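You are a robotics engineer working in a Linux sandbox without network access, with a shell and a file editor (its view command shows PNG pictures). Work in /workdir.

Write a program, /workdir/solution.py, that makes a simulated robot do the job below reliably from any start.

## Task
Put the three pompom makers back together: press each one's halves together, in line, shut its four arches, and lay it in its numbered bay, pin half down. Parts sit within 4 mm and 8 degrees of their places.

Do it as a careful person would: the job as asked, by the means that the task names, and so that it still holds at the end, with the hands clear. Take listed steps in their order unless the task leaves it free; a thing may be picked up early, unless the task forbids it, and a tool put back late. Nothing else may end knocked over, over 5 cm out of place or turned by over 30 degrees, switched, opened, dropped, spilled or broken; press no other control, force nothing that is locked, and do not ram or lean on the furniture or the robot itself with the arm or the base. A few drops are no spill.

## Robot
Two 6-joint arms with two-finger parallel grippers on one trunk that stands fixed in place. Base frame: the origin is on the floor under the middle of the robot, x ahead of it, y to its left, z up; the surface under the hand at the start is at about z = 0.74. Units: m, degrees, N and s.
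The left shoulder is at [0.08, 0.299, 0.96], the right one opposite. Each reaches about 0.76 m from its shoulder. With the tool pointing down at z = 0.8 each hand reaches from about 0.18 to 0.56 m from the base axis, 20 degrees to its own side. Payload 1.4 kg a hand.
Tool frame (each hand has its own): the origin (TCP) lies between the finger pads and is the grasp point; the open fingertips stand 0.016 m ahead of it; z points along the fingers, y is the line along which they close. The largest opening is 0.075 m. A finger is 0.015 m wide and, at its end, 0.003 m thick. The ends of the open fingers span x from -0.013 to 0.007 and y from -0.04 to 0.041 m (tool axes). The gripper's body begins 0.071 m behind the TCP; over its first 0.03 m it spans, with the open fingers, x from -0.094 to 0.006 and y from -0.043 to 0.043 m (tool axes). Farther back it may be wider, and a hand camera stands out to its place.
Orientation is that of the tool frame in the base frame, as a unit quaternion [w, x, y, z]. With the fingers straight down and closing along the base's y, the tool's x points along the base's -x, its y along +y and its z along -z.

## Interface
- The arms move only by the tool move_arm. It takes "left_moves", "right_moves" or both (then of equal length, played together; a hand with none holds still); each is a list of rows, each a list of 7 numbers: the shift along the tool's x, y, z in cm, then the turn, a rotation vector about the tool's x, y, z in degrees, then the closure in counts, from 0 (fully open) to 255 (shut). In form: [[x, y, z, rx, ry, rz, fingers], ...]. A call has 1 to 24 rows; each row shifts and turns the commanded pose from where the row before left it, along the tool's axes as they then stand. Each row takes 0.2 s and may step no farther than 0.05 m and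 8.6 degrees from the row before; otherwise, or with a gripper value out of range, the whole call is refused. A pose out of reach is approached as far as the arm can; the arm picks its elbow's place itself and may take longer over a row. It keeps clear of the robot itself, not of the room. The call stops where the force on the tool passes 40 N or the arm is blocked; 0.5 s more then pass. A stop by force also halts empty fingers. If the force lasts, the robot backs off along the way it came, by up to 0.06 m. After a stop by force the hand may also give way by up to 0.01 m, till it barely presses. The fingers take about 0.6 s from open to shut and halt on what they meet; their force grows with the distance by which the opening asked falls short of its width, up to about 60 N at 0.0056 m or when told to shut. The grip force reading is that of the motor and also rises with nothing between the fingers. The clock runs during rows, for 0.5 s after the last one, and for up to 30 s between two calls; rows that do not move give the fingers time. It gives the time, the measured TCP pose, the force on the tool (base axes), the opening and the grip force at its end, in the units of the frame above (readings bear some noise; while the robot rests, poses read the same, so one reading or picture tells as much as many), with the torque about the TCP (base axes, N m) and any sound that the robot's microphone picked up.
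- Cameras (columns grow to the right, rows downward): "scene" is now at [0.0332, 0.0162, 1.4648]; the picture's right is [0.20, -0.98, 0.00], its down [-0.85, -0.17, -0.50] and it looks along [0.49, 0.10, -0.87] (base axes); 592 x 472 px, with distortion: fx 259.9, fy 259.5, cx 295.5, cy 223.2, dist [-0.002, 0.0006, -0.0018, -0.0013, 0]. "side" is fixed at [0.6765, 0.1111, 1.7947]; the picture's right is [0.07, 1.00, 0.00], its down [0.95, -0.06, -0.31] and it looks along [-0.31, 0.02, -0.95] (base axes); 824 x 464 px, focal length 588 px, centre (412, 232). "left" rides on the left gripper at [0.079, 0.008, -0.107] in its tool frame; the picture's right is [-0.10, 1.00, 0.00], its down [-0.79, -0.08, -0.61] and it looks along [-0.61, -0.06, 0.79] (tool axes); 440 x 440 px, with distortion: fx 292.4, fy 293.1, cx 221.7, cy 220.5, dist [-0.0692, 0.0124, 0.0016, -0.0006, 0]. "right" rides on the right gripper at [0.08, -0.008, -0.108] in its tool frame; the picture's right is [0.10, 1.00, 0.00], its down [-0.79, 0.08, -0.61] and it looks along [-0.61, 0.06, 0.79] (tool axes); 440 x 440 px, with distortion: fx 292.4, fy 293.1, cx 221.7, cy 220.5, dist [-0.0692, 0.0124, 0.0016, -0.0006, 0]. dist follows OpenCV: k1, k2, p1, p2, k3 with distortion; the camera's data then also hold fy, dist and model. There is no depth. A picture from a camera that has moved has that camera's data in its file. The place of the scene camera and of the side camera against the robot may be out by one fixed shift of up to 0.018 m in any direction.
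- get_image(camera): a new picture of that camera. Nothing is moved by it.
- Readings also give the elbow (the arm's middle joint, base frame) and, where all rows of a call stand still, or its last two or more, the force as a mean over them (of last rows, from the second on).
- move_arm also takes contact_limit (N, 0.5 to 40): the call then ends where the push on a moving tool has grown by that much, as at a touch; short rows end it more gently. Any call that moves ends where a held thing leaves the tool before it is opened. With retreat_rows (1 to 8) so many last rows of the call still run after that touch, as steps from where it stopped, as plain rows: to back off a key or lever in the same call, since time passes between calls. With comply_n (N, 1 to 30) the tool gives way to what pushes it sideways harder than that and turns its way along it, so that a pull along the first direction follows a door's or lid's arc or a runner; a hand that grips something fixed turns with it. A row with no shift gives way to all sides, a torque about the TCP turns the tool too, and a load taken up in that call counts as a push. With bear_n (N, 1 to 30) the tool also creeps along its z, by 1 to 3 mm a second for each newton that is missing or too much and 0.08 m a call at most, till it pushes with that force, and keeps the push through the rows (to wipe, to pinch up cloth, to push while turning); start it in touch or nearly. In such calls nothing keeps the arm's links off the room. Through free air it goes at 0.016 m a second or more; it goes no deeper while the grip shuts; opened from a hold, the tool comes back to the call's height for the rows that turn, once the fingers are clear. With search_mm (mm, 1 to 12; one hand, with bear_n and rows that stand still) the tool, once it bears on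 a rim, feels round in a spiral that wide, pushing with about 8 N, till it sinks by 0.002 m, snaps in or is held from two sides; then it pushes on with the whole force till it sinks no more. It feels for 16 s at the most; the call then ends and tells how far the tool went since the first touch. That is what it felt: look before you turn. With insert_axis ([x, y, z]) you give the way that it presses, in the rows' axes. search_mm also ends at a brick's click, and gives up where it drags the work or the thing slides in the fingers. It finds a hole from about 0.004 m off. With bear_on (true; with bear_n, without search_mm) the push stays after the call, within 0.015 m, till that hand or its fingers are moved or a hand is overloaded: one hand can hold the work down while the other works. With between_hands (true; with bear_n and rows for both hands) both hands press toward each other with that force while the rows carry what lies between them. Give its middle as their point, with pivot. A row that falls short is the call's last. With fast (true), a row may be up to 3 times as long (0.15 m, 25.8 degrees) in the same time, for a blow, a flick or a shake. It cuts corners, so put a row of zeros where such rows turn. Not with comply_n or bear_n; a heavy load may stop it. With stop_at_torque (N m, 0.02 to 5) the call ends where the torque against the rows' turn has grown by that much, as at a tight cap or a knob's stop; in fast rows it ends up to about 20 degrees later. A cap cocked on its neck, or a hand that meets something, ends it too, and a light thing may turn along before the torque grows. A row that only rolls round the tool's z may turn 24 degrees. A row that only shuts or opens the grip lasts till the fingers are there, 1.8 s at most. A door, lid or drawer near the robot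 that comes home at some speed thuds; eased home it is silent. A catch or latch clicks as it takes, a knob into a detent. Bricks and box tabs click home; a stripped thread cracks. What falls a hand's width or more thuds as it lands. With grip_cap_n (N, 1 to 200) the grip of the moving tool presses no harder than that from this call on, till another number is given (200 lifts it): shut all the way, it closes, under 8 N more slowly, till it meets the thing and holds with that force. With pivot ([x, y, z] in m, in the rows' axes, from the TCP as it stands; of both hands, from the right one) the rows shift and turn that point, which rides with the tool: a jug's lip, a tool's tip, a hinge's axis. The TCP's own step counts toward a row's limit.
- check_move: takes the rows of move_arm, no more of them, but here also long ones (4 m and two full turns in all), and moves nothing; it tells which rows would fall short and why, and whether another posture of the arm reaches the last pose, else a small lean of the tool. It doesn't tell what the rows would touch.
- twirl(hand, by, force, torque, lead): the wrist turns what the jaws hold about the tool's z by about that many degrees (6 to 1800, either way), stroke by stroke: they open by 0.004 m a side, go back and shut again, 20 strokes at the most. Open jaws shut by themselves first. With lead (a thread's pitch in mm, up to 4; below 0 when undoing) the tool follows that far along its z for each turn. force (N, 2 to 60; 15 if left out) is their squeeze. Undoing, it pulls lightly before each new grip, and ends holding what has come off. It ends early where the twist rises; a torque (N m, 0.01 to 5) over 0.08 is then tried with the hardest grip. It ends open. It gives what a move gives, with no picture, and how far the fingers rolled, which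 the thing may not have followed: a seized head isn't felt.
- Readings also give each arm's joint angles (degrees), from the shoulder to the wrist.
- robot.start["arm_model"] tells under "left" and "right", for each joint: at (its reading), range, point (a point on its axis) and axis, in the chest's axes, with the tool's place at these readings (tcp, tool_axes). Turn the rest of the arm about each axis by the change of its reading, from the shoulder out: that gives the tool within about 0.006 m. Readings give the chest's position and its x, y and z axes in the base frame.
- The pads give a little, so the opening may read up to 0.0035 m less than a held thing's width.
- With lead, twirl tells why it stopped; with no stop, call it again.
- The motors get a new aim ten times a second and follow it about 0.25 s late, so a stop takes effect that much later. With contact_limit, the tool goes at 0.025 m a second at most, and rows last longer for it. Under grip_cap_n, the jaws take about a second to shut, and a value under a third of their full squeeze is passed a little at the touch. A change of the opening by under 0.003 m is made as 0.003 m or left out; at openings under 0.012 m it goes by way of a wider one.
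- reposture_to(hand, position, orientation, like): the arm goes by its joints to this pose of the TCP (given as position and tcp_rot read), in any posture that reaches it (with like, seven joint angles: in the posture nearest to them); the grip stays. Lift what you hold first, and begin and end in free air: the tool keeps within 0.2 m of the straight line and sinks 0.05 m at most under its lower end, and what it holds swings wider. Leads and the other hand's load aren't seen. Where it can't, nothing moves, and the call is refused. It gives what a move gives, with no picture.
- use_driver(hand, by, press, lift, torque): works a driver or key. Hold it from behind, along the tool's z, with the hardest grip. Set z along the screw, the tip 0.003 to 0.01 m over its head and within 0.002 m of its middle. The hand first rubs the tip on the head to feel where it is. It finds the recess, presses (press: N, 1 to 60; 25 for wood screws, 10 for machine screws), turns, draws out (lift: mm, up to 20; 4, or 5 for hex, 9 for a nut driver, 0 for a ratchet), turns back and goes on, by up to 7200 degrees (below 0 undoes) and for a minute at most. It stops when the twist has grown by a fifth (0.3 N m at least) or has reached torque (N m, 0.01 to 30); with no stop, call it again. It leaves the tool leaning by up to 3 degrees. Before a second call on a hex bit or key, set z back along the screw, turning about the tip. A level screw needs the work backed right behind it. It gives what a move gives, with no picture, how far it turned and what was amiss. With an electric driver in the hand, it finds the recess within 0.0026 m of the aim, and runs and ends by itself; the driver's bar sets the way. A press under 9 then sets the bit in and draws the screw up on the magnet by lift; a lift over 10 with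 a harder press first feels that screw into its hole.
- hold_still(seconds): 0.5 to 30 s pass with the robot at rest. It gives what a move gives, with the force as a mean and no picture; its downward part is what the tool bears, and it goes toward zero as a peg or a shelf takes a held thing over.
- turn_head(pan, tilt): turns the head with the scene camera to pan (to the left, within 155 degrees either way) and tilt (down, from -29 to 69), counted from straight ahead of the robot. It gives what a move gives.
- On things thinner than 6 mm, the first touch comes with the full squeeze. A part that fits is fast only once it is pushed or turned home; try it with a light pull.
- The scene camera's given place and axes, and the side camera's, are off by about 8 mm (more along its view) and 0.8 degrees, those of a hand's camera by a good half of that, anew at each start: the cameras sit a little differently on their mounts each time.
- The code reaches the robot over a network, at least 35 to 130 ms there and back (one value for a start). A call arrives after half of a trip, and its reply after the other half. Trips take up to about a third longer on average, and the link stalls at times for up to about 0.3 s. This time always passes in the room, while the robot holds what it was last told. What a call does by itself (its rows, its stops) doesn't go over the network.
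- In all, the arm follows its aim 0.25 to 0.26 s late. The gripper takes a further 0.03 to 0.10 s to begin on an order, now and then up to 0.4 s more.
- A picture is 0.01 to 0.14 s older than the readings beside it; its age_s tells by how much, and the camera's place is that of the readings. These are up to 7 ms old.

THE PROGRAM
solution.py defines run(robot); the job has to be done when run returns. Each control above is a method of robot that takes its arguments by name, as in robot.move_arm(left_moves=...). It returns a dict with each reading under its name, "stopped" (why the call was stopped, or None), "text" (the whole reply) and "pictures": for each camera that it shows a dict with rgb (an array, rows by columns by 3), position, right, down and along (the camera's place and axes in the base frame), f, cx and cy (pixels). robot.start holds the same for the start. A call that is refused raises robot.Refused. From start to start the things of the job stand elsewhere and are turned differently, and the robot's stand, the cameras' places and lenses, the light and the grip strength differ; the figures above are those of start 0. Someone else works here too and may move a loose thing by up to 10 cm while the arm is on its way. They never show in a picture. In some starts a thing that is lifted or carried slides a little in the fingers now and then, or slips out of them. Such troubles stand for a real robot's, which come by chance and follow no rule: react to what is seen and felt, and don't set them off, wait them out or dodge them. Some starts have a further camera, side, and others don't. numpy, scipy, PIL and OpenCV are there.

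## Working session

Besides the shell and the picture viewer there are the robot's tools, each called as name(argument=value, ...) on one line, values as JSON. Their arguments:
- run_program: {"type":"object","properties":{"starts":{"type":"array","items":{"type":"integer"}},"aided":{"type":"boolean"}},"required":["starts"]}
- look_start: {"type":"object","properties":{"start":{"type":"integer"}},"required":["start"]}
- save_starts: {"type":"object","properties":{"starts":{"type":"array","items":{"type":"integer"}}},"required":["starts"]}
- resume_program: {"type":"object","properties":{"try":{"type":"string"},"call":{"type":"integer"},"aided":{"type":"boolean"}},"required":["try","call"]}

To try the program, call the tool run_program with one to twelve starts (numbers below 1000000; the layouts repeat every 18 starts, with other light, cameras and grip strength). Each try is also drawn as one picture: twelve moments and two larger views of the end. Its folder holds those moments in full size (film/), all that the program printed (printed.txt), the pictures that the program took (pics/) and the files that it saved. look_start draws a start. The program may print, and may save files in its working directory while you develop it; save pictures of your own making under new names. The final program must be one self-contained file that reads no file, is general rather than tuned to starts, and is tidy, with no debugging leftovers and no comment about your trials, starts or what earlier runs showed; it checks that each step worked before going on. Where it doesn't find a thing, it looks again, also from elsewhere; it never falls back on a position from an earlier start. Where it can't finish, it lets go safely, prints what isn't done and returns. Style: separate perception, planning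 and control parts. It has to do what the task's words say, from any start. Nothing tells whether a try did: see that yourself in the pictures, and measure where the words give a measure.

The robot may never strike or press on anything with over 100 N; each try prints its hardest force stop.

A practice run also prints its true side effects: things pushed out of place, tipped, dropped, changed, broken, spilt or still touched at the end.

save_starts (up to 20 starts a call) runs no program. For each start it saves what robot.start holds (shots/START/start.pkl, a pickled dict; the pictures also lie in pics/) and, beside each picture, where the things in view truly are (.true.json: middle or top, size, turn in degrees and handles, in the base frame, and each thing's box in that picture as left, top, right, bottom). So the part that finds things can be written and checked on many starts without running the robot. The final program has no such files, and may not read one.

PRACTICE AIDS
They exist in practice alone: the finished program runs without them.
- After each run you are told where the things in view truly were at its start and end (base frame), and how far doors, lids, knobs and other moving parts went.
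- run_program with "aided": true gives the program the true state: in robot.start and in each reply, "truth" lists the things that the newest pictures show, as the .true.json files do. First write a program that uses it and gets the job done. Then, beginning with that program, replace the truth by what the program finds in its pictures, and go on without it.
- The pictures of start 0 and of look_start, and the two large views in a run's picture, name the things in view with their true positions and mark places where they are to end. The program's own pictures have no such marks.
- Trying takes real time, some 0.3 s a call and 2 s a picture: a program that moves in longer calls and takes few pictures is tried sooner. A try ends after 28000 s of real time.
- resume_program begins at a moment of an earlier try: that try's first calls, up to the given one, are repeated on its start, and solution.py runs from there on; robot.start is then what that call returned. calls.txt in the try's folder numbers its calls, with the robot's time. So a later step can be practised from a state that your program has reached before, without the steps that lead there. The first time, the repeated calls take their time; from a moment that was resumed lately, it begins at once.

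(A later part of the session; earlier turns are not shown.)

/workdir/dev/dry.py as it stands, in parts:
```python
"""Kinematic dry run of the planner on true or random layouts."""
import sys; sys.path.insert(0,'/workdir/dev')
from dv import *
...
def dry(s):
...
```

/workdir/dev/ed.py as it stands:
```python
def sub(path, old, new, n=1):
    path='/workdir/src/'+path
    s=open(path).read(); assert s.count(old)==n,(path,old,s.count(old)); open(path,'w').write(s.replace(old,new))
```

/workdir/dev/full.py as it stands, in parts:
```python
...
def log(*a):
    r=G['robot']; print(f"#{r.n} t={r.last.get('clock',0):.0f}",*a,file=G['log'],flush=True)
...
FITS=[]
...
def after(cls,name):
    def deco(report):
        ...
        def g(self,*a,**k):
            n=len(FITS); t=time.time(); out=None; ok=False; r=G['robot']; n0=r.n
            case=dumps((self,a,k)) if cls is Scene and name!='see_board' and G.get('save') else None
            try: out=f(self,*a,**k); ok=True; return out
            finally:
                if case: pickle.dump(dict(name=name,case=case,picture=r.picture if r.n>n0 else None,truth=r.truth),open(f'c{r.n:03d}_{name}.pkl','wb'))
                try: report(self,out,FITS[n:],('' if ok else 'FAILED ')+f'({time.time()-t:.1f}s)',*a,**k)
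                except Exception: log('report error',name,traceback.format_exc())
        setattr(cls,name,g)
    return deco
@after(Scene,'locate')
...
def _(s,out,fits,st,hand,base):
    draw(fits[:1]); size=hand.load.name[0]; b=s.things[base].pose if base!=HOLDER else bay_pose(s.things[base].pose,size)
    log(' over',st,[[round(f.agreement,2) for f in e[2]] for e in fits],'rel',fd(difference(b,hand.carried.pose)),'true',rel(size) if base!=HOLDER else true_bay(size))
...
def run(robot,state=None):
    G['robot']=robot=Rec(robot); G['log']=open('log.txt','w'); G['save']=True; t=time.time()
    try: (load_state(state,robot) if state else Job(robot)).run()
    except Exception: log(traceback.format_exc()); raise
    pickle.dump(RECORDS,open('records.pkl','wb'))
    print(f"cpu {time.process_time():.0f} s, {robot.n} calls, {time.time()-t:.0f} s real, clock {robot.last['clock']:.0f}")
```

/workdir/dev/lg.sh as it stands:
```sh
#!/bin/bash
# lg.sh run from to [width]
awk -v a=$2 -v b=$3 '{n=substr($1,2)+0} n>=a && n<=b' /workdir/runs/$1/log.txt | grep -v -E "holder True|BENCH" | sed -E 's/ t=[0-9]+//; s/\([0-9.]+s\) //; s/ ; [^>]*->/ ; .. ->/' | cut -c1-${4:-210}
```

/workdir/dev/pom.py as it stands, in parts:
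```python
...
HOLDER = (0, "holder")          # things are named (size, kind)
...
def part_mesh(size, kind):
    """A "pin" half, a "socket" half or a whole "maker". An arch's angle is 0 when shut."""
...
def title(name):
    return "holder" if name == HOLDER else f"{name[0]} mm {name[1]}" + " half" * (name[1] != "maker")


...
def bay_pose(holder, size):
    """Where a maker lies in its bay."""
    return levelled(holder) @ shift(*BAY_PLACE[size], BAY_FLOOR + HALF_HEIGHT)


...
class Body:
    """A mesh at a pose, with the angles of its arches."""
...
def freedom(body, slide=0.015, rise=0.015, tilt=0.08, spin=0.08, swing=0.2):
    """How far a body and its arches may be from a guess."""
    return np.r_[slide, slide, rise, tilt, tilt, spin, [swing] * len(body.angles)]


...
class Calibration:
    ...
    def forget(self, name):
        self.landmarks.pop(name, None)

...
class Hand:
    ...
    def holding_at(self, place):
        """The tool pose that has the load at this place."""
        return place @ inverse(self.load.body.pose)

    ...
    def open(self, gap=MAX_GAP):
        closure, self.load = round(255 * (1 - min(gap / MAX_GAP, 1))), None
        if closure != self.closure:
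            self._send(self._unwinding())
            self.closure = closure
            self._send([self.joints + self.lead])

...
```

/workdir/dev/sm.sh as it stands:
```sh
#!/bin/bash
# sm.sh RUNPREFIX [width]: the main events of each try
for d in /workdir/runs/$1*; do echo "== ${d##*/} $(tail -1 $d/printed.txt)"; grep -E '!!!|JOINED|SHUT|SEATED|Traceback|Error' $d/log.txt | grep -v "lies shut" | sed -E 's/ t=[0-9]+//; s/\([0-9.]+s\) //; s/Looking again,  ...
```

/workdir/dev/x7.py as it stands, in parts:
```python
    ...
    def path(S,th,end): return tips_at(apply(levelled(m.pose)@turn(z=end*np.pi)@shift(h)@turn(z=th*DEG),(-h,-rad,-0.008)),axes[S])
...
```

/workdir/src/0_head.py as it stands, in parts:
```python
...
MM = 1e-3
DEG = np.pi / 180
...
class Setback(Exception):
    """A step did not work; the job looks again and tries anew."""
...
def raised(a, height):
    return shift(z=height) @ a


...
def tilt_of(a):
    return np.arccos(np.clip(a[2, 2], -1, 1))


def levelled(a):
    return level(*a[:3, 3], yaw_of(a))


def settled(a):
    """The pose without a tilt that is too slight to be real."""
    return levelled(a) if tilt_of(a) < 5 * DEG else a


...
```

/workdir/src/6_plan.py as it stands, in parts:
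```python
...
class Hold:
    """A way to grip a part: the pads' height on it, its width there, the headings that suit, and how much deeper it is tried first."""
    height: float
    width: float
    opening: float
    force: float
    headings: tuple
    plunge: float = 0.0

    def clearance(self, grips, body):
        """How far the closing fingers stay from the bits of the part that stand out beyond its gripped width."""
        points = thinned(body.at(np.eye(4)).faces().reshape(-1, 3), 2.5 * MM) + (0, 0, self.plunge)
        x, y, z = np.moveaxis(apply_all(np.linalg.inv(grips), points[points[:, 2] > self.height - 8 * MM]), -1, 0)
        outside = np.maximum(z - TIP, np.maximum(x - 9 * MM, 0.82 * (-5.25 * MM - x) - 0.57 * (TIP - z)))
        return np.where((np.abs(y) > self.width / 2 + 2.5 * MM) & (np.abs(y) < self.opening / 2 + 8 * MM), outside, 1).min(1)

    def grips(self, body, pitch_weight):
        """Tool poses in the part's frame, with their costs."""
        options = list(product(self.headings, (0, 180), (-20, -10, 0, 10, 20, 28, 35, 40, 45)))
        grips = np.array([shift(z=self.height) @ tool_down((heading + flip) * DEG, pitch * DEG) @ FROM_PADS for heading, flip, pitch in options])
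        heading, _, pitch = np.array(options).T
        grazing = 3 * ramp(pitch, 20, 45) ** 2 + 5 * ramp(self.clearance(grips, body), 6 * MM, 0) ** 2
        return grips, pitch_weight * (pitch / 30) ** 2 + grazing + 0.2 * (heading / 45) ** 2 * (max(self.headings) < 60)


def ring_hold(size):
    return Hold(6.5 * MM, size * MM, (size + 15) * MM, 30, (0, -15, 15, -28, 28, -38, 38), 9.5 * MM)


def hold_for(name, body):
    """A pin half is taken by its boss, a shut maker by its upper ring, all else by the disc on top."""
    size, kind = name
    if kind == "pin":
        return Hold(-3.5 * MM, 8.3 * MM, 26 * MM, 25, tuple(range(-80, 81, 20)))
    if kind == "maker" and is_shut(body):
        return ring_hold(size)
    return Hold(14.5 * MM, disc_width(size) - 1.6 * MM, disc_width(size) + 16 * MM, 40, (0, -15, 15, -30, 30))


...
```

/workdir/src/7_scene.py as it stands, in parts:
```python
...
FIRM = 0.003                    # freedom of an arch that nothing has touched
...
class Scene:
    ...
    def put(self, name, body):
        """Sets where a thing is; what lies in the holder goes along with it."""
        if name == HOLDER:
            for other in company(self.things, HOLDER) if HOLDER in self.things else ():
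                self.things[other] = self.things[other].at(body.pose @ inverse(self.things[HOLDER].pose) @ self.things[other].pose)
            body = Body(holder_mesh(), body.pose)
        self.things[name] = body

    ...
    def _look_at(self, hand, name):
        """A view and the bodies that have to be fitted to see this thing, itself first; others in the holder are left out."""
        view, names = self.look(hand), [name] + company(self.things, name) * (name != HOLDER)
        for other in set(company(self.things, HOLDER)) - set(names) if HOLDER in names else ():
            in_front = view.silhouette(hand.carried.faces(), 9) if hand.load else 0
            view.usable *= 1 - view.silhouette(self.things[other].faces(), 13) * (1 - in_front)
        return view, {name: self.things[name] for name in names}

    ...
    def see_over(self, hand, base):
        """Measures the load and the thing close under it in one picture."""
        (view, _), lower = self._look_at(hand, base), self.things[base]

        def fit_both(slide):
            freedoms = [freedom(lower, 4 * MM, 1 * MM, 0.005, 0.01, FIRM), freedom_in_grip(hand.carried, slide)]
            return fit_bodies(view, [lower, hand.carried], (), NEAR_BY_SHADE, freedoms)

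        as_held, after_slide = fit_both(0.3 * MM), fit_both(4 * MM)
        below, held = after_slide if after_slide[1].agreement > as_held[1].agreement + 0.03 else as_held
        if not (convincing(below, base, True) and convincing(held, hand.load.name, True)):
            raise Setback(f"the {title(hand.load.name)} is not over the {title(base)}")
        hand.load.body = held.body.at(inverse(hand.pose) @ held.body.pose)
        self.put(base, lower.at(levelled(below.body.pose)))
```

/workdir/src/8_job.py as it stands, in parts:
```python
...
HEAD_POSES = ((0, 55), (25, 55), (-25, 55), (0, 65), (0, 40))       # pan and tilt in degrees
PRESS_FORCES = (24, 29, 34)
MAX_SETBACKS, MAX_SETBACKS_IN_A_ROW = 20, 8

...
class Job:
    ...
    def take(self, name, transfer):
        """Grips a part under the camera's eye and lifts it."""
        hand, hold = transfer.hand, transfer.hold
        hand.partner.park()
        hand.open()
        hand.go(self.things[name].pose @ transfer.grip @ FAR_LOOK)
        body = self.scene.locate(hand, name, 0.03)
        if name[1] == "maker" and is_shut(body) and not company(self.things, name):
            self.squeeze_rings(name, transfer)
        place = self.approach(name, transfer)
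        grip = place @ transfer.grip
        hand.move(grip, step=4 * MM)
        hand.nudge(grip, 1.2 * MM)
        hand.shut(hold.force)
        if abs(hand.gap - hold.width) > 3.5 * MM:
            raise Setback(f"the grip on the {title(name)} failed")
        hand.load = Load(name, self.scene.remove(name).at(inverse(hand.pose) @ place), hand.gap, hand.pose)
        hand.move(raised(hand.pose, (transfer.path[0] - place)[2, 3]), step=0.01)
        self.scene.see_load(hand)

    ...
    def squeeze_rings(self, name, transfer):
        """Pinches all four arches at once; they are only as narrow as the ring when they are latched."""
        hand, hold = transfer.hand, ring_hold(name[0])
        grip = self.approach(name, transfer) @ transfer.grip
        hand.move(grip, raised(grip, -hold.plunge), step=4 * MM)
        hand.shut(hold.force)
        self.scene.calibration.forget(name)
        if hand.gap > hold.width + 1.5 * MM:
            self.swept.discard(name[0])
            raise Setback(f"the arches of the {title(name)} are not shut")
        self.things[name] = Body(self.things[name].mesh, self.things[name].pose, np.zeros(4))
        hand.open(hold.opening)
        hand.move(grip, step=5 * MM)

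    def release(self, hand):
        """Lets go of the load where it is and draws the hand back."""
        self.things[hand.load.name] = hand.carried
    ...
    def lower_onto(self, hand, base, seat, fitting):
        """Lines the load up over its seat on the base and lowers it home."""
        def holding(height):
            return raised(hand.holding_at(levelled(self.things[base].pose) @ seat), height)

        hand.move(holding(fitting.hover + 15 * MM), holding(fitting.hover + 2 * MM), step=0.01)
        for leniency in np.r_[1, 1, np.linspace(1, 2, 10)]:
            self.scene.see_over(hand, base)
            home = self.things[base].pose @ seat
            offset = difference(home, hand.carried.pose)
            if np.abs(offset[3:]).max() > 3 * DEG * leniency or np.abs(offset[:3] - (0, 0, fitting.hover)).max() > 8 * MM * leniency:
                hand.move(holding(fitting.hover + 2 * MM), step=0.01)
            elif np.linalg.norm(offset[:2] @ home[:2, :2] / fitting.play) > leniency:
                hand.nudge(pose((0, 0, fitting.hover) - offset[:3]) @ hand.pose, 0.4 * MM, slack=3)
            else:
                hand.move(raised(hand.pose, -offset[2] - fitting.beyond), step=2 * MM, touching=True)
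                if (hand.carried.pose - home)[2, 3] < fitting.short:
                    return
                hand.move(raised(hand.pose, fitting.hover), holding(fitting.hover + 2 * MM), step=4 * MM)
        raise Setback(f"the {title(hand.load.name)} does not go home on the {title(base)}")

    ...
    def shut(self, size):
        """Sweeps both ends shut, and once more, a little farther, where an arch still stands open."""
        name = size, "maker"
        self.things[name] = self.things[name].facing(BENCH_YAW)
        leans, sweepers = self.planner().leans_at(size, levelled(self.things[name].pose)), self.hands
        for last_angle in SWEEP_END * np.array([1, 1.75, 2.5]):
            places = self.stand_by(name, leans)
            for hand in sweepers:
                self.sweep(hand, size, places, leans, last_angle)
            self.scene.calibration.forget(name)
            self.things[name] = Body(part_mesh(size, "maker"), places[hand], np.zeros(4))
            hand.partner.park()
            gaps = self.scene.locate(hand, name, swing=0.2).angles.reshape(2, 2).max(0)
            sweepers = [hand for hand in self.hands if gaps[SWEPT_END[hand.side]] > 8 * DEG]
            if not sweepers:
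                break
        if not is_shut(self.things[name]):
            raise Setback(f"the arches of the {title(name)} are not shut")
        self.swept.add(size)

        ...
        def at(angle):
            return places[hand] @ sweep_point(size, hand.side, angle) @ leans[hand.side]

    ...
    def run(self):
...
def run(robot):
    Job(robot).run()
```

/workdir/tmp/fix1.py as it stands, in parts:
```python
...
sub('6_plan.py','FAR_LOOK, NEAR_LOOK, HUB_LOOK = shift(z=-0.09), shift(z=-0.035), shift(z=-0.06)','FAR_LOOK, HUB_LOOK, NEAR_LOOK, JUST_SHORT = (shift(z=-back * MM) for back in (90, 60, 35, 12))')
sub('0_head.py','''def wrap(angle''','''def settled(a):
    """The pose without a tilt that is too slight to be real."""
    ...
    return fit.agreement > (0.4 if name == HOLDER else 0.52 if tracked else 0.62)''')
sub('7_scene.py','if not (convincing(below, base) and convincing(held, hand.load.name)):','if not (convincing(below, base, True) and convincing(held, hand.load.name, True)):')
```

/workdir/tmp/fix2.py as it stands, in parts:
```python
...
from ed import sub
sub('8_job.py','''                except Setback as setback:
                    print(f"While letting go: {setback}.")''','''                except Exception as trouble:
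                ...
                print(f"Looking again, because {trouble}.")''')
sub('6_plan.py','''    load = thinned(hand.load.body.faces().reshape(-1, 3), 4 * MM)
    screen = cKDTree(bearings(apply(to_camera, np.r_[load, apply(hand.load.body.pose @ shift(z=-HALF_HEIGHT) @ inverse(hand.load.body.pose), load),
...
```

```bash
cd /workdir; cat > tmp/fix3.py <<'EOF'
import sys; sys.path.insert(0,'/workdir/dev')
from ed import sub
sub('8_job.py','''        hand.shut(hold.force)
        self.scene.calibration.forget(name)
        if hand.gap > hold.width + 1.5 * MM:
            self.swept.discard(name[0])
            raise Setback(f"the arches of the {title(name)} are not shut")
''','''        self.scene.calibration.forget(name)
        hand.shut(hold.force)
        if hand.gap > hold.width + LATCHED_WITHIN:
            for force in (LATCHING_FORCE, hold.force):
                hand.open(hold.opening)
                hand.shut(force)
        if hand.gap > hold.width + LATCHED_WITHIN:
            self.swept.discard(name[0])
            raise Setback(f"the arches of the {title(name)} are not shut")
''')
sub('8_job.py','PRESS_FORCES = (24, 29, 34)\n','PRESS_FORCES, LATCHING_FORCE, LATCHED_WITHIN = (24, 29, 34), 50, 1.2 * MM\n')
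sub('8_job.py','Body(part_mesh(size, "maker"), places[hand], np.zeros(4))','Body(part_mesh(size, "maker"), places[hand], np.full(4, 5 * DEG))')
sub('8_job.py','''            return raised(hand.holding_at(levelled(self.things[base].pose) @ seat), height)

''','''            return raised(hand.holding_at(home), height)

        home = levelled(self.things[base].pose) @ seat
''')
sub('8_job.py','''            self.scene.see_over(hand, base)
            home = self.things[base].pose @ seat
''','''            home = self.scene.see_over(hand, base) @ seat
''')
sub('7_scene.py','''        """Measures the load and the thing close under it in one picture."""
        (view, _), lower = self._look_at(hand, base), self.things[base]
''','''        """Measures the load and the half-hidden thing close under it in one picture; gives the place of that thing."""
        (view, _), lower = self._look_at(hand, base), self.things[base].at(levelled(self.things[base].pose))
''')
sub('7_scene.py','freedom(lower, 4 * MM, 1 * MM, 0.005, 0.01, FIRM)','freedom(lower, 3 * MM, 0.4 * MM, 0.005, 0.015, FIRM)')
sub('7_scene.py','''        self.put(base, lower.at(levelled(below.body.pose)))''','''        return levelled(below.body.pose)''')
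sub('0_head.py','tilt_of(a) < 5 * DEG','tilt_of(a) < 3 * DEG')
sub('6_plan.py','''its width there, the headings that suit, and how much deeper it is tried first."""''','''its width there, the cost of each heading, and how much deeper it is tried first."""''')
sub('6_plan.py','    headings: tuple\n','    headings: dict\n')
sub('6_plan.py','0.2 * (heading / 45) ** 2 * (max(self.headings) < 60)','[self.headings[angle] for angle in heading]')
sub('6_plan.py','30, (0, -15, 15, -28, 28, -38, 38), 9.5 * MM)','30, {0: 0, 15: 0, 28: 0.1, 38: 0.25}, 9.5 * MM)')
sub('6_plan.py','25, tuple(range(-80, 81, 20)))','25, dict.fromkeys(range(0, 81, 20), 0))')
sub('6_plan.py','40, (0, -15, 15, -30, 30))','40, {0: 0.3, 15: 0, 30: 0.1})')
sub('6_plan.py','''        options = list(product(self.headings, (0, 180),''','''        options = list(product(np.unique([*self.headings, *np.negative([*self.headings])]), (0, 180),''')
sub('6_plan.py','[self.headings[angle] for angle in heading]','[self.headings[angle] for angle in np.abs(heading)]')
EOF
python tmp/fix3.py; python - <<'EOF'
p='/workdir/dev/full.py'; s=open(p).read()
s=s.replace("""                except Exception: log('report error',name,traceback.format_exc())
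""","""                except Exception: log('report error',name,traceback.format_exc())
                if cls is Scene: FITS.clear()
""")
s=s.replace("b=s.things[base].pose if base!=HOLDER else bay_pose(s.things[base].pose,size)","b=s.things[base].pose if out is None else out; b=b if base!=HOLDER else bay_pose(b,size)")
s=s.replace("""s real, clock {robot.last['clock']:.0f}")""","""s real, clock {robot.last['clock']:.0f}, rss {__import__('resource').getrusage(0).ru_maxrss//1024} MB")""")
open(p,'w').write(s)
EOF
python dev/build.py; export OMP_NUM_THREADS=1; /usr/bin/env time -v true 2>/dev/null; python - <<'EOF'
import subprocess,resource
print(subprocess.run('python dev/dry.py 3 4',shell=True,capture_output=True,text=True).stdout[-400:]); print(resource.getrusage(resource.RUSAGE_CHILDREN).ru_maxrss//1024,'MB')
EOF
rm -rf runs/00* runs/01* 2>/dev/null; du -sh runs
```

```text
3 15s | 38@(0.44,0.05,-70)2.3 pL0:0.1 sR10:0.6e46 mL35:2.2 | 48@(0.44,0.02,-55)1.9 pL28:1.2 sR0:0.1 mL40:5.0 | 58@(0.44,-0.01,-70)1.8 pL0:0.1 sR0:0.1 mR45:5.0

201 MB
4.1G	runs
```

run_program(starts=[109,115,117,118,125,140], aided=true)

```text
start 109: the program ran to its end; ended at 1010 s after 539 calls; force stops 0; side effects: none; picture: runs/027_start109/film.png
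truly, at the start (base frame, m): pin half middle [0.367, 0.062, 0.762], turned -167.0 degrees; pin half middle [0.403, 0.371, 0.758], turned 7.0 degrees; pin half middle [0.395, 0.179, 0.762], turned 32.0 degrees; socket half middle [0.352, -0.153, 0.757], turned 143.0 degrees; socket half middle [0.399, -0.305, 0.757], turned -159.0 degrees; socket half middle [0.394, -0.463, 0.757], turned -145.0 degrees; blue second lower arch middle [0.333, 0.136, 0.761], turned to 170.0 degrees (shut 0.0, open 180.0); white first upper arch middle [0.308, -0.119, 0.754], turned to 166.0 degrees (shut 0.0, open 180.0); white first lower arch middle [0.314, 0.048, 0.76], turned to 172.0 degrees (shut 0.0, open 180.0); white second lower arch middle [0.421, 0.075, 0.76], turned to 168.0 degrees (shut 0.0, open 180.0); white second upper arch middle [0.397, -0.185, 0.754], turned to 171.0 degrees (shut 0.0, open 180.0); work board middle [0.436, -0.08, 0.744], turned -90.0 degrees; blue first lower arch middle [0.458, 0.221, 0.761], turned to 168.0 degrees (shut 0.0, open 180.0); teal first upper arch middle [0.338, -0.329, 0.754], turned to 168.0 degrees (shut 0.0, open 180.0); teal second upper arch middle [0.459, -0.279, 0.754], turned to 170.0 degrees (shut 0.0, open 180.0); maker holder middle [0.53, -0.083, 0.759], turned -90.0 degrees
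truly, at the end (base frame, m): pin half middle [0.541, -0.009, 0.77], turned -179.0 degrees; pin half middle [0.539, -0.071, 0.77], turned -1.0 degrees; pin half middle [0.538, -0.146, 0.77], turned -180.0 degrees; socket half middle [0.541, -0.009, 0.782], turned -179.0 degrees; socket half middle [0.539, -0.071, 0.782], turned -1.0 degrees; socket half middle [0.538, -0.146, 0.782], turned 0.0 degrees
truly, parts that move: blue second lower arch turns from 0 (shut) to 180 (open) degrees: 170 at the start, -0 to 170 on the way, 0 at the end; white first upper arch turns from 0 (shut) to 180 (open) degrees: 166 at the start, -0 to 167.7 on the way, 0 at the end; white first lower arch turns from 0 (shut) to 180 (open) degrees: 172 at the start, -0 to 172 on the way, 0 at the end; white second lower arch turns from 0 (shut) to 180 (open) degrees: 168 at the start, -0 to 168 on the way, 0 at the end; white second upper arch turns from 0 (shut) to 180 (open) degrees: 171 at the start, -0 to 171 on the way, 0 at the end; blue first lower arch turns from 0 (shut) to 180 (open) degrees: 168 at the start, -0 to 168 on the way, 0 at the end; teal first upper arch turns from 0 (shut) to 180 (open) degrees: 168 at the start, -0 to 168 on the way, 0 at the end; teal second upper arch turns from 0 (shut) to 180 (open) degrees: 170 at the start, 0 to 171.5 on the way, 0 at the end
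#400 Looking again, because the 58 mm socket half is not where it was.
#539 The 38 mm maker lies shut in its bay.
#539 The 48 mm maker lies shut in its bay.
#539 The 58 mm maker lies shut in its bay.
cpu 167 s, 539 calls, 947 s real, clock 1010, rss 363 MB

start 115: the program ran to its end; ended at 1157 s after 611 calls; force stops 1, the hardest at 40 N; side effects: none; picture: runs/027_start115/film.png
truly, at the start (base frame, m): pin half middle [0.373, 0.158, 0.762], turned -124.0 degrees; pin half middle [0.326, 0.312, 0.762], turned 102.0 degrees; pin half middle [0.499, 0.294, 0.762], turned -106.0 degrees; socket half middle [0.435, -0.478, 0.757], turned -99.0 degrees; socket half middle [0.363, -0.261, 0.757], turned 29.0 degrees; socket half middle [0.421, -0.338, 0.757], turned 4.0 degrees; white first lower arch middle [0.344, 0.111, 0.76], turned to 172.0 degrees (shut 0.0, open 180.0); white second lower arch middle [0.404, 0.204, 0.76], turned to 168.0 degrees (shut 0.0, open 180.0); teal second lower arch middle [0.341, 0.248, 0.76], turned to 169.0 degrees (shut 0.0, open 180.0); blue first lower arch middle [0.48, 0.221, 0.761], turned to 168.0 degrees (shut 0.0, open 180.0); teal first upper arch middle [0.42, -0.228, 0.754], turned to 168.0 degrees (shut 0.0, open 180.0); teal second upper arch middle [0.307, -0.295, 0.754], turned to 170.0 degrees (shut 0.0, open 180.0); work board middle [0.436, -0.08, 0.744], turned -90.0 degrees; teal first lower arch middle [0.31, 0.375, 0.76], turned to 170.0 degrees (shut 0.0, open 180.0); blue second upper arch middle [0.346, -0.346, 0.754], turned to 169.0 degrees (shut 0.0, open 180.0); maker holder middle [0.53, -0.083, 0.759], turned -90.0 degrees
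truly, at the end (base frame, m): pin half middle [0.541, -0.01, 0.77], turned 1.0 degrees; pin half middle [0.539, -0.074, 0.77], turned -1.0 degrees; pin half middle [0.539, -0.148, 0.77], turned 180.0 degrees; socket half middle [0.541, -0.01, 0.782], turned 1.0 degrees; socket half middle [0.539, -0.074, 0.782], turned 0.0 degrees; socket half middle [0.539, -0.148, 0.782], turned -180.0 degrees
truly, parts that move: white first lower arch turns from 0 (shut) to 180 (open) degrees: 172 at the start, -0 to 172 on the way, 0 at the end; white second lower arch turns from 0 (shut) to 180 (open) degrees: 168 at the start, -0 to 168 on the way, 0 at the end; teal second lower arch turns from 0 (shut) to 180 (open) degrees: 169 at the start, -0 to 169 on the way, 0 at the end; blue first lower arch turns from 0 (shut) to 180 (open) degrees: 168 at the start, 0 to 168 on the way, 0 at the end; teal first upper arch turns from 0 (shut) to 180 (open) degrees: 168 at the start, -0 to 170.3 on the way, 0 at the end; teal second upper arch turns from 0 (shut) to 180 (open) degrees: 170 at the start, -0 to 170 on the way, 0 at the end; teal first lower arch turns from 0 (shut) to 180 (open) degrees: 170 at the start, -0 to 170 on the way, 0 at the end; blue second upper arch turns from 0 (shut) to 180 (open) degrees: 169 at the start, -0 to 169.7 on the way, 0 at the end
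#24 Looking again, because the 38 mm pin half is not where it was.
  !! call 465 stopped: stopped in row 19 (left hand): the force on the tool passed its limit at 40 N (the readings are from after the stop); the commanded pose is now the measured one
#465 Looking again, because the left hand was stopped: stopped in row 19 (left hand): the force on the tool passed its limit at 40 N (the readings are from after the stop); the commanded pose is now the measured one.
#611 The 38 mm maker lies shut in its bay.
#611 The 48 mm maker lies shut in its bay.
#611 The 58 mm maker lies shut in its bay.
cpu 213 s, 611 calls, 1123 s real, clock 1157, rss 384 MB

start 117: the program ran to its end; ended at 918 s after 494 calls; force stops 0; side effects: none; picture: runs/027_start117/film.png
truly, at the start (base frame, m): pin half middle [0.336, 0.115, 0.762], turned -137.0 degrees; pin half middle [0.344, 0.395, 0.762], turned 42.0 degrees; pin half middle [0.481, 0.203, 0.762], turned 116.0 degrees; socket half middle [0.435, -0.412, 0.757], turned 41.0 degrees; socket half middle [0.412, -0.005, 0.757], turned 103.0 degrees; socket half middle [0.441, -0.301, 0.757], turned 24.0 degrees; white second lower arch middle [0.376, 0.153, 0.76], turned to 168.0 degrees (shut 0.0, open 180.0); teal second lower arch middle [0.296, 0.35, 0.76], turned to 169.0 degrees (shut 0.0, open 180.0); teal second upper arch middle [0.428, -0.068, 0.754], turned to 170.0 degrees (shut 0.0, open 180.0); blue first lower arch middle [0.446, 0.271, 0.761], turned to 168.0 degrees (shut 0.0, open 180.0); work board middle [0.436, -0.03, 0.744], turned -90.0 degrees; white first lower arch middle [0.297, 0.076, 0.76], turned to 172.0 degrees (shut 0.0, open 180.0); teal first upper arch middle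 [0.397, 0.059, 0.754], turned to 168.0 degrees (shut 0.0, open 180.0); teal first lower arch middle [0.391, 0.44, 0.76], turned to 170.0 degrees (shut 0.0, open 180.0); maker holder middle [0.53, -0.033, 0.759], turned -90.0 degrees; blue second lower arch middle [0.517, 0.137, 0.761], turned to 170.0 degrees (shut 0.0, open 180.0)
truly, at the end (base frame, m): pin half middle [0.538, 0.041, 0.77], turned 0.0 degrees; pin half middle [0.541, -0.022, 0.77], turned 179.0 degrees; pin half middle [0.539, -0.097, 0.77], turned 180.0 degrees; socket half middle [0.538, 0.041, 0.782], turned -180.0 degrees; socket half middle [0.541, -0.022, 0.782], turned 179.0 degrees; socket half middle [0.539, -0.097, 0.782], turned 180.0 degrees; pompom kit box middle [0.344, -0.809, 0.758], turned 3.0 degrees
truly, parts that move: white second lower arch turns from 0 (shut) to 180 (open) degrees: 168 at the start, -0 to 168 on the way, 0 at the end; teal second lower arch turns from 0 (shut) to 180 (open) degrees: 169 at the start, -0 to 169.1 on the way, -0 at the end; teal second upper arch turns from 0 (shut) to 180 (open) degrees: 170 at the start, -0 to 170.1 on the way, -0 at the end; blue first lower arch turns from 0 (shut) to 180 (open) degrees: 168 at the start, -0 to 168 on the way, 0 at the end; white first lower arch turns from 0 (shut) to 180 (open) degrees: 172 at the start, -0 to 172 on the way, 0 at the end; teal first upper arch turns from 0 (shut) to 180 (open) degrees: 168 at the start, -0 to 169.9 on the way, 0 at the end; teal first lower arch turns from 0 (shut) to 180 (open) degrees: 170 at the start, -0 to 170.1 on the way, 0 at the end; blue second lower arch turns from 0 (shut) to 180 (open) degrees: 170 at the start, -0 to 170 on the way, 0 at the end
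#494 The 38 mm maker lies shut in its bay.
#494 The 48 mm maker lies shut in its bay.
#494 The 58 mm maker lies shut in its bay.
cpu 168 s, 494 calls, 924 s real, clock 918, rss 374 MB

start 118: the program ran to its end; ended at 861 s after 478 calls; force stops 0; side effects: none; picture: runs/027_start118/film.png
truly, at the start (base frame, m): pin half middle [0.429, 0.128, 0.762], turned -1.0 degrees; pin half middle [0.43, 0.361, 0.762], turned 11.0 degrees; pin half middle [0.489, 0.221, 0.762], turned 136.0 degrees; socket half middle [0.354, -0.38, 0.757], turned 165.0 degrees; socket half middle [0.324, -0.039, 0.757], turned 57.0 degrees; socket half middle [0.421, -0.288, 0.757], turned 4.0 degrees; blue first lower arch middle [0.433, 0.272, 0.761], turned to 168.0 degrees (shut 0.0, open 180.0); white second lower arch middle [0.374, 0.129, 0.76], turned to 168.0 degrees (shut 0.0, open 180.0); teal second upper arch middle [0.29, -0.095, 0.754], turned to 170.0 degrees (shut 0.0, open 180.0); teal second lower arch middle [0.366, 0.347, 0.76], turned to 169.0 degrees (shut 0.0, open 180.0); white first lower arch middle [0.484, 0.129, 0.76], turned to 172.0 degrees (shut 0.0, open 180.0); teal first upper arch middle [0.359, 0.016, 0.754], turned to 168.0 degrees (shut 0.0, open 180.0); blue second lower arch middle [0.546, 0.171, 0.761], turned to 170.0 degrees (shut 0.0, open 180.0); teal first lower arch middle [0.494, 0.376, 0.76], turned to 170.0 degrees (shut 0.0, open 180.0); work board middle [0.436, -0.03, 0.744], turned -90.0 degrees; blue second upper arch middle [0.346, -0.296, 0.754], turned to 169.0 degrees (shut 0.0, open 180.0)
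truly, at the end (base frame, m): pin half middle [0.539, 0.041, 0.77], turned -1.0 degrees; pin half middle [0.54, -0.022, 0.77], turned 0.0 degrees; pin half middle [0.539, -0.097, 0.77], turned 179.0 degrees; socket half middle [0.539, 0.041, 0.782], turned 180.0 degrees; socket half middle [0.54, -0.022, 0.782], turned 180.0 degrees; socket half middle [0.539, -0.097, 0.782], turned 0.0 degrees; pompom kit box middle [0.344, -0.809, 0.758], turned 3.0 degrees
truly, parts that move: blue first lower arch turns from 0 (shut) to 180 (open) degrees: 168 at the start, -0 to 168 on the way, 0 at the end; white second lower arch turns from 0 (shut) to 180 (open) degrees: 168 at the start, -0 to 168 on the way, 0 at the end; teal second upper arch turns from 0 (shut) to 180 (open) degrees: 170 at the start, -0 to 170 on the way, 0 at the end; teal second lower arch turns from 0 (shut) to 180 (open) degrees: 169 at the start, -0 to 169 on the way, 0 at the end; white first lower arch turns from 0 (shut) to 180 (open) degrees: 172 at the start, -0 to 172 on the way, 0 at the end; teal first upper arch turns from 0 (shut) to 180 (open) degrees: 168 at the start, -0 to 177.2 on the way, 0 at the end; blue second lower arch turns from 0 (shut) to 180 (open) degrees: 170 at the start, -0 to 170 on the way, 0 at the end; teal first lower arch turns from 0 (shut) to 180 (open) degrees: 170 at the start, 0 to 170 on the way, 0 at the end
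#478 The 38 mm maker lies shut in its bay.
#478 The 48 mm maker lies shut in its bay.
#478 The 58 mm maker lies shut in its bay.
cpu 133 s, 478 calls, 786 s real, clock 861, rss 360 MB

start 125: the program ran to its end; ended at 921 s after 498 calls; force stops 0; side effects: none; picture: runs/027_start125/film.png
truly, at the start (base frame, m): pin half middle [0.471, -0.031, 0.762], turned 146.0 degrees; pin half middle [0.584, 0.271, 0.762], turned 176.0 degrees; pin half middle [0.521, 0.132, 0.762], turned 6.0 degrees; socket half middle [0.469, -0.532, 0.757], turned -157.0 degrees; socket half middle [0.477, -0.195, 0.757], turned 110.0 degrees; socket half middle [0.538, -0.381, 0.757], turned 36.0 degrees; teal first upper arch middle [0.454, -0.134, 0.754], turned to 168.0 degrees (shut 0.0, open 180.0); teal second upper arch middle [0.502, -0.255, 0.754], turned to 170.0 degrees (shut 0.0, open 180.0); white first lower arch middle [0.425, -0.001, 0.76], turned to 172.0 degrees (shut 0.0, open 180.0); work board middle [0.536, -0.13, 0.744], turned -90.0 degrees; white second lower arch middle [0.516, -0.062, 0.76], turned to 168.0 degrees (shut 0.0, open 180.0); blue second upper arch middle [0.478, -0.427, 0.754], turned to 169.0 degrees (shut 0.0, open 180.0); blue first upper arch middle [0.598, -0.334, 0.754], turned to 170.0 degrees (shut 0.0, open 180.0); teal first lower arch middle [0.519, 0.274, 0.76], turned to 170.0 degrees (shut 0.0, open 180.0); maker holder middle [0.63, -0.133, 0.759], turned -90.0 degrees; white first upper arch middle [0.418, -0.553, 0.754], turned to 166.0 degrees (shut 0.0, open 180.0)
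truly, at the end (base frame, m): pin half middle [0.641, -0.056, 0.77], turned 180.0 degrees; pin half middle [0.641, -0.121, 0.77], turned 179.0 degrees; pin half middle [0.64, -0.195, 0.77], turned -1.0 degrees; socket half middle [0.641, -0.056, 0.782], turned -180.0 degrees; socket half middle [0.641, -0.121, 0.782], turned 179.0 degrees; socket half middle [0.64, -0.195, 0.782], turned 180.0 degrees
truly, parts that move: teal first upper arch turns from 0 (shut) to 180 (open) degrees: 168 at the start, -0 to 170.7 on the way, 0 at the end; teal second upper arch turns from 0 (shut) to 180 (open) degrees: 170 at the start, -0 to 170 on the way, 0 at the end; white first lower arch turns from 0 (shut) to 180 (open) degrees: 172 at the start, -0 to 172 on the way, 0 at the end; white second lower arch turns from 0 (shut) to 180 (open) degrees: 168 at the start, -0 to 168 on the way, 0 at the end; blue second upper arch turns from 0 (shut) to 180 (open) degrees: 169 at the start, -0 to 169 on the way, 0 at the end; blue first upper arch turns from 0 (shut) to 180 (open) degrees: 170 at the start, 0 to 171.6 on the way, 0 at the end; teal first lower arch turns from 0 (shut) to 180 (open) degrees: 170 at the start, -0 to 170 on the way, 0 at the end; white first upper arch turns from 0 (shut) to 180 (open) degrees: 166 at the start, -0 to 172.8 on the way, 0 at the end
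#498 The 38 mm maker lies shut in its bay.
#498 The 48 mm maker lies shut in its bay.
#498 The 58 mm maker lies shut in its bay.
cpu 146 s, 498 calls, 849 s real, clock 921, rss 362 MB

start 140: the program ran to its end; ended at 2656 s after 1084 calls; force stops 3, the hardest at 40 N; side effects: none; picture: runs/027_start140/film.png
truly, at the start (base frame, m): pin half middle [0.452, 0.174, 0.762], turned -129.0 degrees; pin half middle [0.581, 0.377, 0.762], turned 11.0 degrees; pin half middle [0.521, 0.282, 0.762], turned 6.0 degrees; socket half middle [0.534, -0.423, 0.757], turned 93.0 degrees; socket half middle [0.571, -0.153, 0.757], turned -172.0 degrees; socket half middle [0.582, -0.245, 0.757], turned -169.0 degrees; white first upper arch middle [0.532, -0.368, 0.759], turned to 166.0 degrees (shut 0.0, open 180.0); white second upper arch middle [0.538, -0.477, 0.749], turned to 171.0 degrees (shut 0.0, open 180.0); blue first upper arch middle [0.508, -0.263, 0.754], turned to 170.0 degrees (shut 0.0, open 180.0); blue second lower arch middle [0.446, 0.271, 0.761], turned to 170.0 degrees (shut 0.0, open 180.0); teal second lower arch middle [0.517, 0.363, 0.76], turned to 169.0 degrees (shut 0.0, open 180.0); teal first upper arch middle [0.506, -0.163, 0.754], turned to 168.0 degrees (shut 0.0, open 180.0); white second lower arch middle [0.487, 0.217, 0.76], turned to 168.0 degrees (shut 0.0, open 180.0); pompom kit box middle [0.444, -0.759, 0.758], turned 3.0 degrees; white first lower arch middle [0.418, 0.131, 0.76], turned to 172.0 degrees (shut 0.0, open 180.0)
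truly, at the end (base frame, m): pin half middle [0.616, 0.09, 0.777], turned 5.0 degrees; pin half middle [0.646, 0.029, 0.774], turned 1.0 degrees; pin half middle [0.64, -0.045, 0.77], turned -1.0 degrees; socket half middle [0.618, 0.079, 0.781], turned -175.0 degrees; socket half middle [0.645, 0.026, 0.785], turned 0.0 degrees; socket half middle [0.64, -0.045, 0.782], turned 180.0 degrees; pompom kit box middle [0.444, -0.759, 0.758], turned 3.0 degrees
truly, parts that move: white first upper arch turns from 0 (shut) to 180 (open) degrees: 166 at the start, -0 to 166.6 on the way, -0 at the end; white second upper arch turns from 0 (shut) to 180 (open) degrees: 171 at the start, -0 to 171 on the way, 0 at the end; blue first upper arch turns from 0 (shut) to 180 (open) degrees: 170 at the start, 0 to 170.5 on the way, 0 at the end; blue second lower arch turns from 0 (shut) to 180 (open) degrees: 170 at the start, -0 to 170.1 on the way, 0 at the end; teal second lower arch turns from 0 (shut) to 180 (open) degrees: 169 at the start, -0 to 169 on the way, 0 at the end; teal first upper arch turns from 0 (shut) to 180 (open) degrees: 168 at the start, -0 to 168 on the way, 0 at the end; white second lower arch turns from 0 (shut) to 180 (open) degrees: 168 at the start, -0 to 168 on the way, -0 at the end; white first lower arch turns from 0 (shut) to 180 (open) degrees: 172 at the start, -0 to 172 on the way, -0 at the end
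 N (the readings are from after the stop); the commanded pose is now the measured one
#296 While letting go: the left hand was stopped: stopped in row 1 (left hand): the force on the tool passed its limit at 40 N (the readings are from after the stop); the commanded pose is now the measured one.
  !! call 298 stopped: stopped in row 1 (left hand): the force on the tool passed its limit at 40 N (the readings are from after the stop); the commanded pose is now the measured one
#298 While letting go: the left hand was stopped: stopped in row 1 (left hand): the force on the tool passed its limit at 40 N (the readings are from after the stop); the commanded pose is now the measured one.
  !! call 300 stopped: stopped in row 6 (left hand): the force on the tool passed its limit at 40 N (the readings are from after the stop); the commanded pose is now the measured one
#300 While letting go: the left hand was stopped: stopped in row 6 (left hand): the force on the tool passed its limit at 40 N (the readings are from after the stop); the commanded pose is now the measured one.
#300 While letting go: a place is out of reach.
#318 Looking again, because the 38 mm maker is not where it was.
#364 Looking again, because the 48 mm socket half is not where it was.
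  !! call 444 stopped: stopped in row 4 (right hand): the arm was blocked; the commanded pose is now the measured one
#444 Looking again, because the right hand was stopped: stopped in row 4 (right hand): the arm was blocked; the commanded pose is now the measured one.
#510 Looking again, because not all parts were found.
#528 Looking again, because not all parts were found.
#546 Looking again, because not all parts were found.
#665 Looking again, because not all parts were found.
#683 Looking again, because not all parts were found.
#701 Looking again, because not all parts were found.
#899 Looking again, because not all parts were found.
#917 Looking again, because not all parts were found.
#935 Looking again, because not all parts were found.
#953 Looking again, because not all parts were found.
#991 Looking again, because the 48 mm maker is not over the holder.
#1035 Looking again, because the 48 mm maker is not over the holder.
#1060 Looking again, because not all parts were found.
#1078 Looking again, because not all parts were found.
#1084 The 38 mm maker is NOT done.
#1084 The 48 mm maker is NOT done.
#1084 The 58 mm maker lies shut in its bay.
cpu 1149 s, 1084 calls, 2810 s real, clock 2656, rss 336 MB
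```

```bash
cd /workdir; dev/sm.sh 027_start140 170 | head -24; dev/lg.sh 027_start140 255 320 250 | grep -v "^#[0-9]*     " | head -50
```

```text
== 027_start140 cpu 1149 s, 1084 calls, 2810 s real, clock 2656, rss 336 MB
#160 SEATED 38 FAILED None bay [-183. -93. 23.] -58 tt0 [0, 0, 0, 0] [-0. -0.33 1. 1. ]
#160 !!! the 38 mm maker is not in the fingers as it should be.
#237 SEATED 38 FAILED None bay [ 2. 0.67 20. ] -1 tt8 [0, 0, 0, 0] [-1.67 0.33 1. 1. ]
#237 !!! a place is out of reach.
#295 SEATED 38 FAILED None bay [-7. 4. 9.] 0 tt1 [0, 0, 0, 0] [0. 0.33 1. 1. ]
#295 !!! the 38 mm maker is not over the holder.
#296 !!! While letting go: the left hand was stopped: stopped in row 1 (left hand): the force on the tool passed its limit at 40 N (the readings are from after the stop);
#298 !!! While letting go: the left hand was stopped: stopped in row 1 (left hand): the force on the tool passed its limit at 40 N (the readings are from after the stop);
#300 !!! While letting go: the left hand was stopped: stopped in row 6 (left hand): the force on the tool passed its limit at 40 N (the readings are from after the stop);
#300 !!! While letting go: a place is out of reach.
#318 !!! the 38 mm maker is not where it was.
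#364 JOINED 48 FAILED [ 41.67 -155. -16. 79. ]
#364 !!! the 48 mm socket half is not where it was.
#444 JOINED 48 FAILED [ 0. -0.33 1. 0. ]
#444 !!! the right hand was stopped: stopped in row 4 (right hand): the arm was blocked; the commanded pose is now the measured one.
#510 !!! not all parts were found.
#528 !!! not all parts were found.
#546 !!! not all parts were found.
#651 SEATED 48 bay [ 3. -1. 1.] 1 tt0 [0, 0, 0, 0] [0. 0.33 1. 0. ]
#665 !!! not all parts were found.
#683 !!! not all parts were found.
#701 !!! not all parts were found.
#885 SEATED 58 bay [1. 2.33 1. ] -1 tt0 [0, 0, 0, 0] [0. 0. 1. 1.]
#262 SURVEY 5 fits [0.93, 0.92, 0.91, 0.95, 0.87]
#262 ROUTE m38 left cost 2.1 pitch 28 head -28 True (455.7,3.0,15.1 yaw -57.3 tilt 1.4) -> (628.5,101.6,24.1 yaw 1.1 tilt 0.0)
#265  locate l m38 0.76[-2.7 -1.8 1.5 | 0.7 -1.1 -1.2] -> (453.3,1.4,16.4 yaw -58.6 tilt 0.2) [ 1. -1.  0. -0.] lm2 chi 0.2/0.9 err [-9.05  6.08  0.42] 1 tt0
#267  locate l m38 0.74[0.5 0.0 -1.2 | 0.1 0.3 -0.2] ; .. -> (453.9,1.4,15.3 yaw -58.7 tilt 0.4) [ 1. -1.  0. -0.] lm3 chi 0.5/0.5 err [-8.41  6.07 -0.68] 1 tt0
#273  shut l gap 38.6
#278  locate l m38 0.73[0.2 2.0 1.7 | 0.2 -0.1 -0.2] ; .. -> (454.2,3.3,17.0 yaw -58.9 tilt 0.4) [ 1. -1.  1. -0.] lm1 chi 0.5/0.0 err [-6.17  8.31  0.97] 1 tt0
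#286  shut l gap 38.0
#288  load l m38 0.70[3.0 -1.5 -1.7 | 0.7 -0.3 -1.7] ; 0.66[3.0 -1.5 -1.7 | 0.2 -0.7 -0.5] ; 0.47[3.2 3.3 5.0 | -6.3 -2.4 -1.8] gap 38.0 err [-7.32  6.77  1.13] 1 tt0
#290  locate l H 0.91[4.1 0.4 -1.3 | -0.5 0.2 -0.0] 0.77[0.2 -0.1 0.0 | -0.3 -0.3 0.3] -> (624.3,28.1,-0.4 yaw 1.1 tilt 0.3) [] lm14 chi 0.8/1.1 err [-5.74 11.11 -0.39] 1 tt0
#293  over [[0.85, 0.78], [0.85, 0.78]] rel [-11.3 5.6 16.1 | 0.8 1.6 0.3] true bay [-10.   5.  14.] 0 tt1
#295  over FAILED [[0.21, 0.73], [0.2, 0.72]] rel [13.7 -6.2 28.4 | -0.5 -1.9 0.1] true bay [-7.  4.  9.] 0 tt1
#295  lowered FAILED (645.6,96.1,51.0 yaw 1.2 tilt 2.0) (624.3,28.1,-0.4 yaw 1.1 tilt 0.3) [-10.0, 3.7, 0.5] ''
#295 SEATED 38 FAILED None bay [-7.  4.  9.] 0 tt1 [-0.0, 0.0, -0.0, -0.0] [0.   0.33 1.   1.  ]
#295 !!! Looking again, because the 38 mm maker is not over the holder.
#296 !!! While letting go: the left hand was stopped: stopped in row 1 (left hand): the force on the tool passed its limit at 40 N (the readings are from after the stop); the commanded pose is now the measured one.
#298 !!! While letting go: the left hand was stopped: stopped in row 1 (left hand): the force on the tool passed its limit at 40 N (the readings are from after the stop); the commanded pose is now the measured one.
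#300 !!! While letting go: the left hand was stopped: stopped in row 6 (left hand): the force on the tool passed its limit at 40 N (the readings are from after the stop); the commanded pose is now the measured one.
#300 !!! While letting go: a place is out of reach.
#315 SURVEY 130 fits [0.93, 0.92, 0.9, 0.94, 0.71, 0.64, 0.7, 0.7, 0.66, 0.53, 0.63, 0.63, 0.64, 0.69, 0.61, 0.59, 0.53, 0.63, 0.86, 0.64, 0.75, 0.62, 0.58, 0.59, 0.65, 0.63, 0.62, 0.61, 0.59, 0.69, 0.81, 0.84, 0.7, 0.7, 0.84, 0.68, 0.66, 0.59, 0.64,
#315 ROUTE m38 left cost 7.7 pitch 35 head -0 True (627.8,98.9,24.2 yaw 10.5 tilt 3.6) -> (425.5,-5.0,16.0 yaw -70.0 tilt 0.0)
#318  locate l m38 FAILED 0.34[-39.0 -2.3 16.9 | 2.2 -11.2 -17.9] 0.78[2.0 -1.1 -3.4 | -0.0 0.0 -0.2] ; .. -> (627.8,98.9,24.2 yaw 10.5 tilt 3.6) [173.   3. 168.  -1.] -- err [ 9.83  4.19 -5.77] 9 tt58
#318 !!! Looking again, because the 38 mm maker is not where it was.
```

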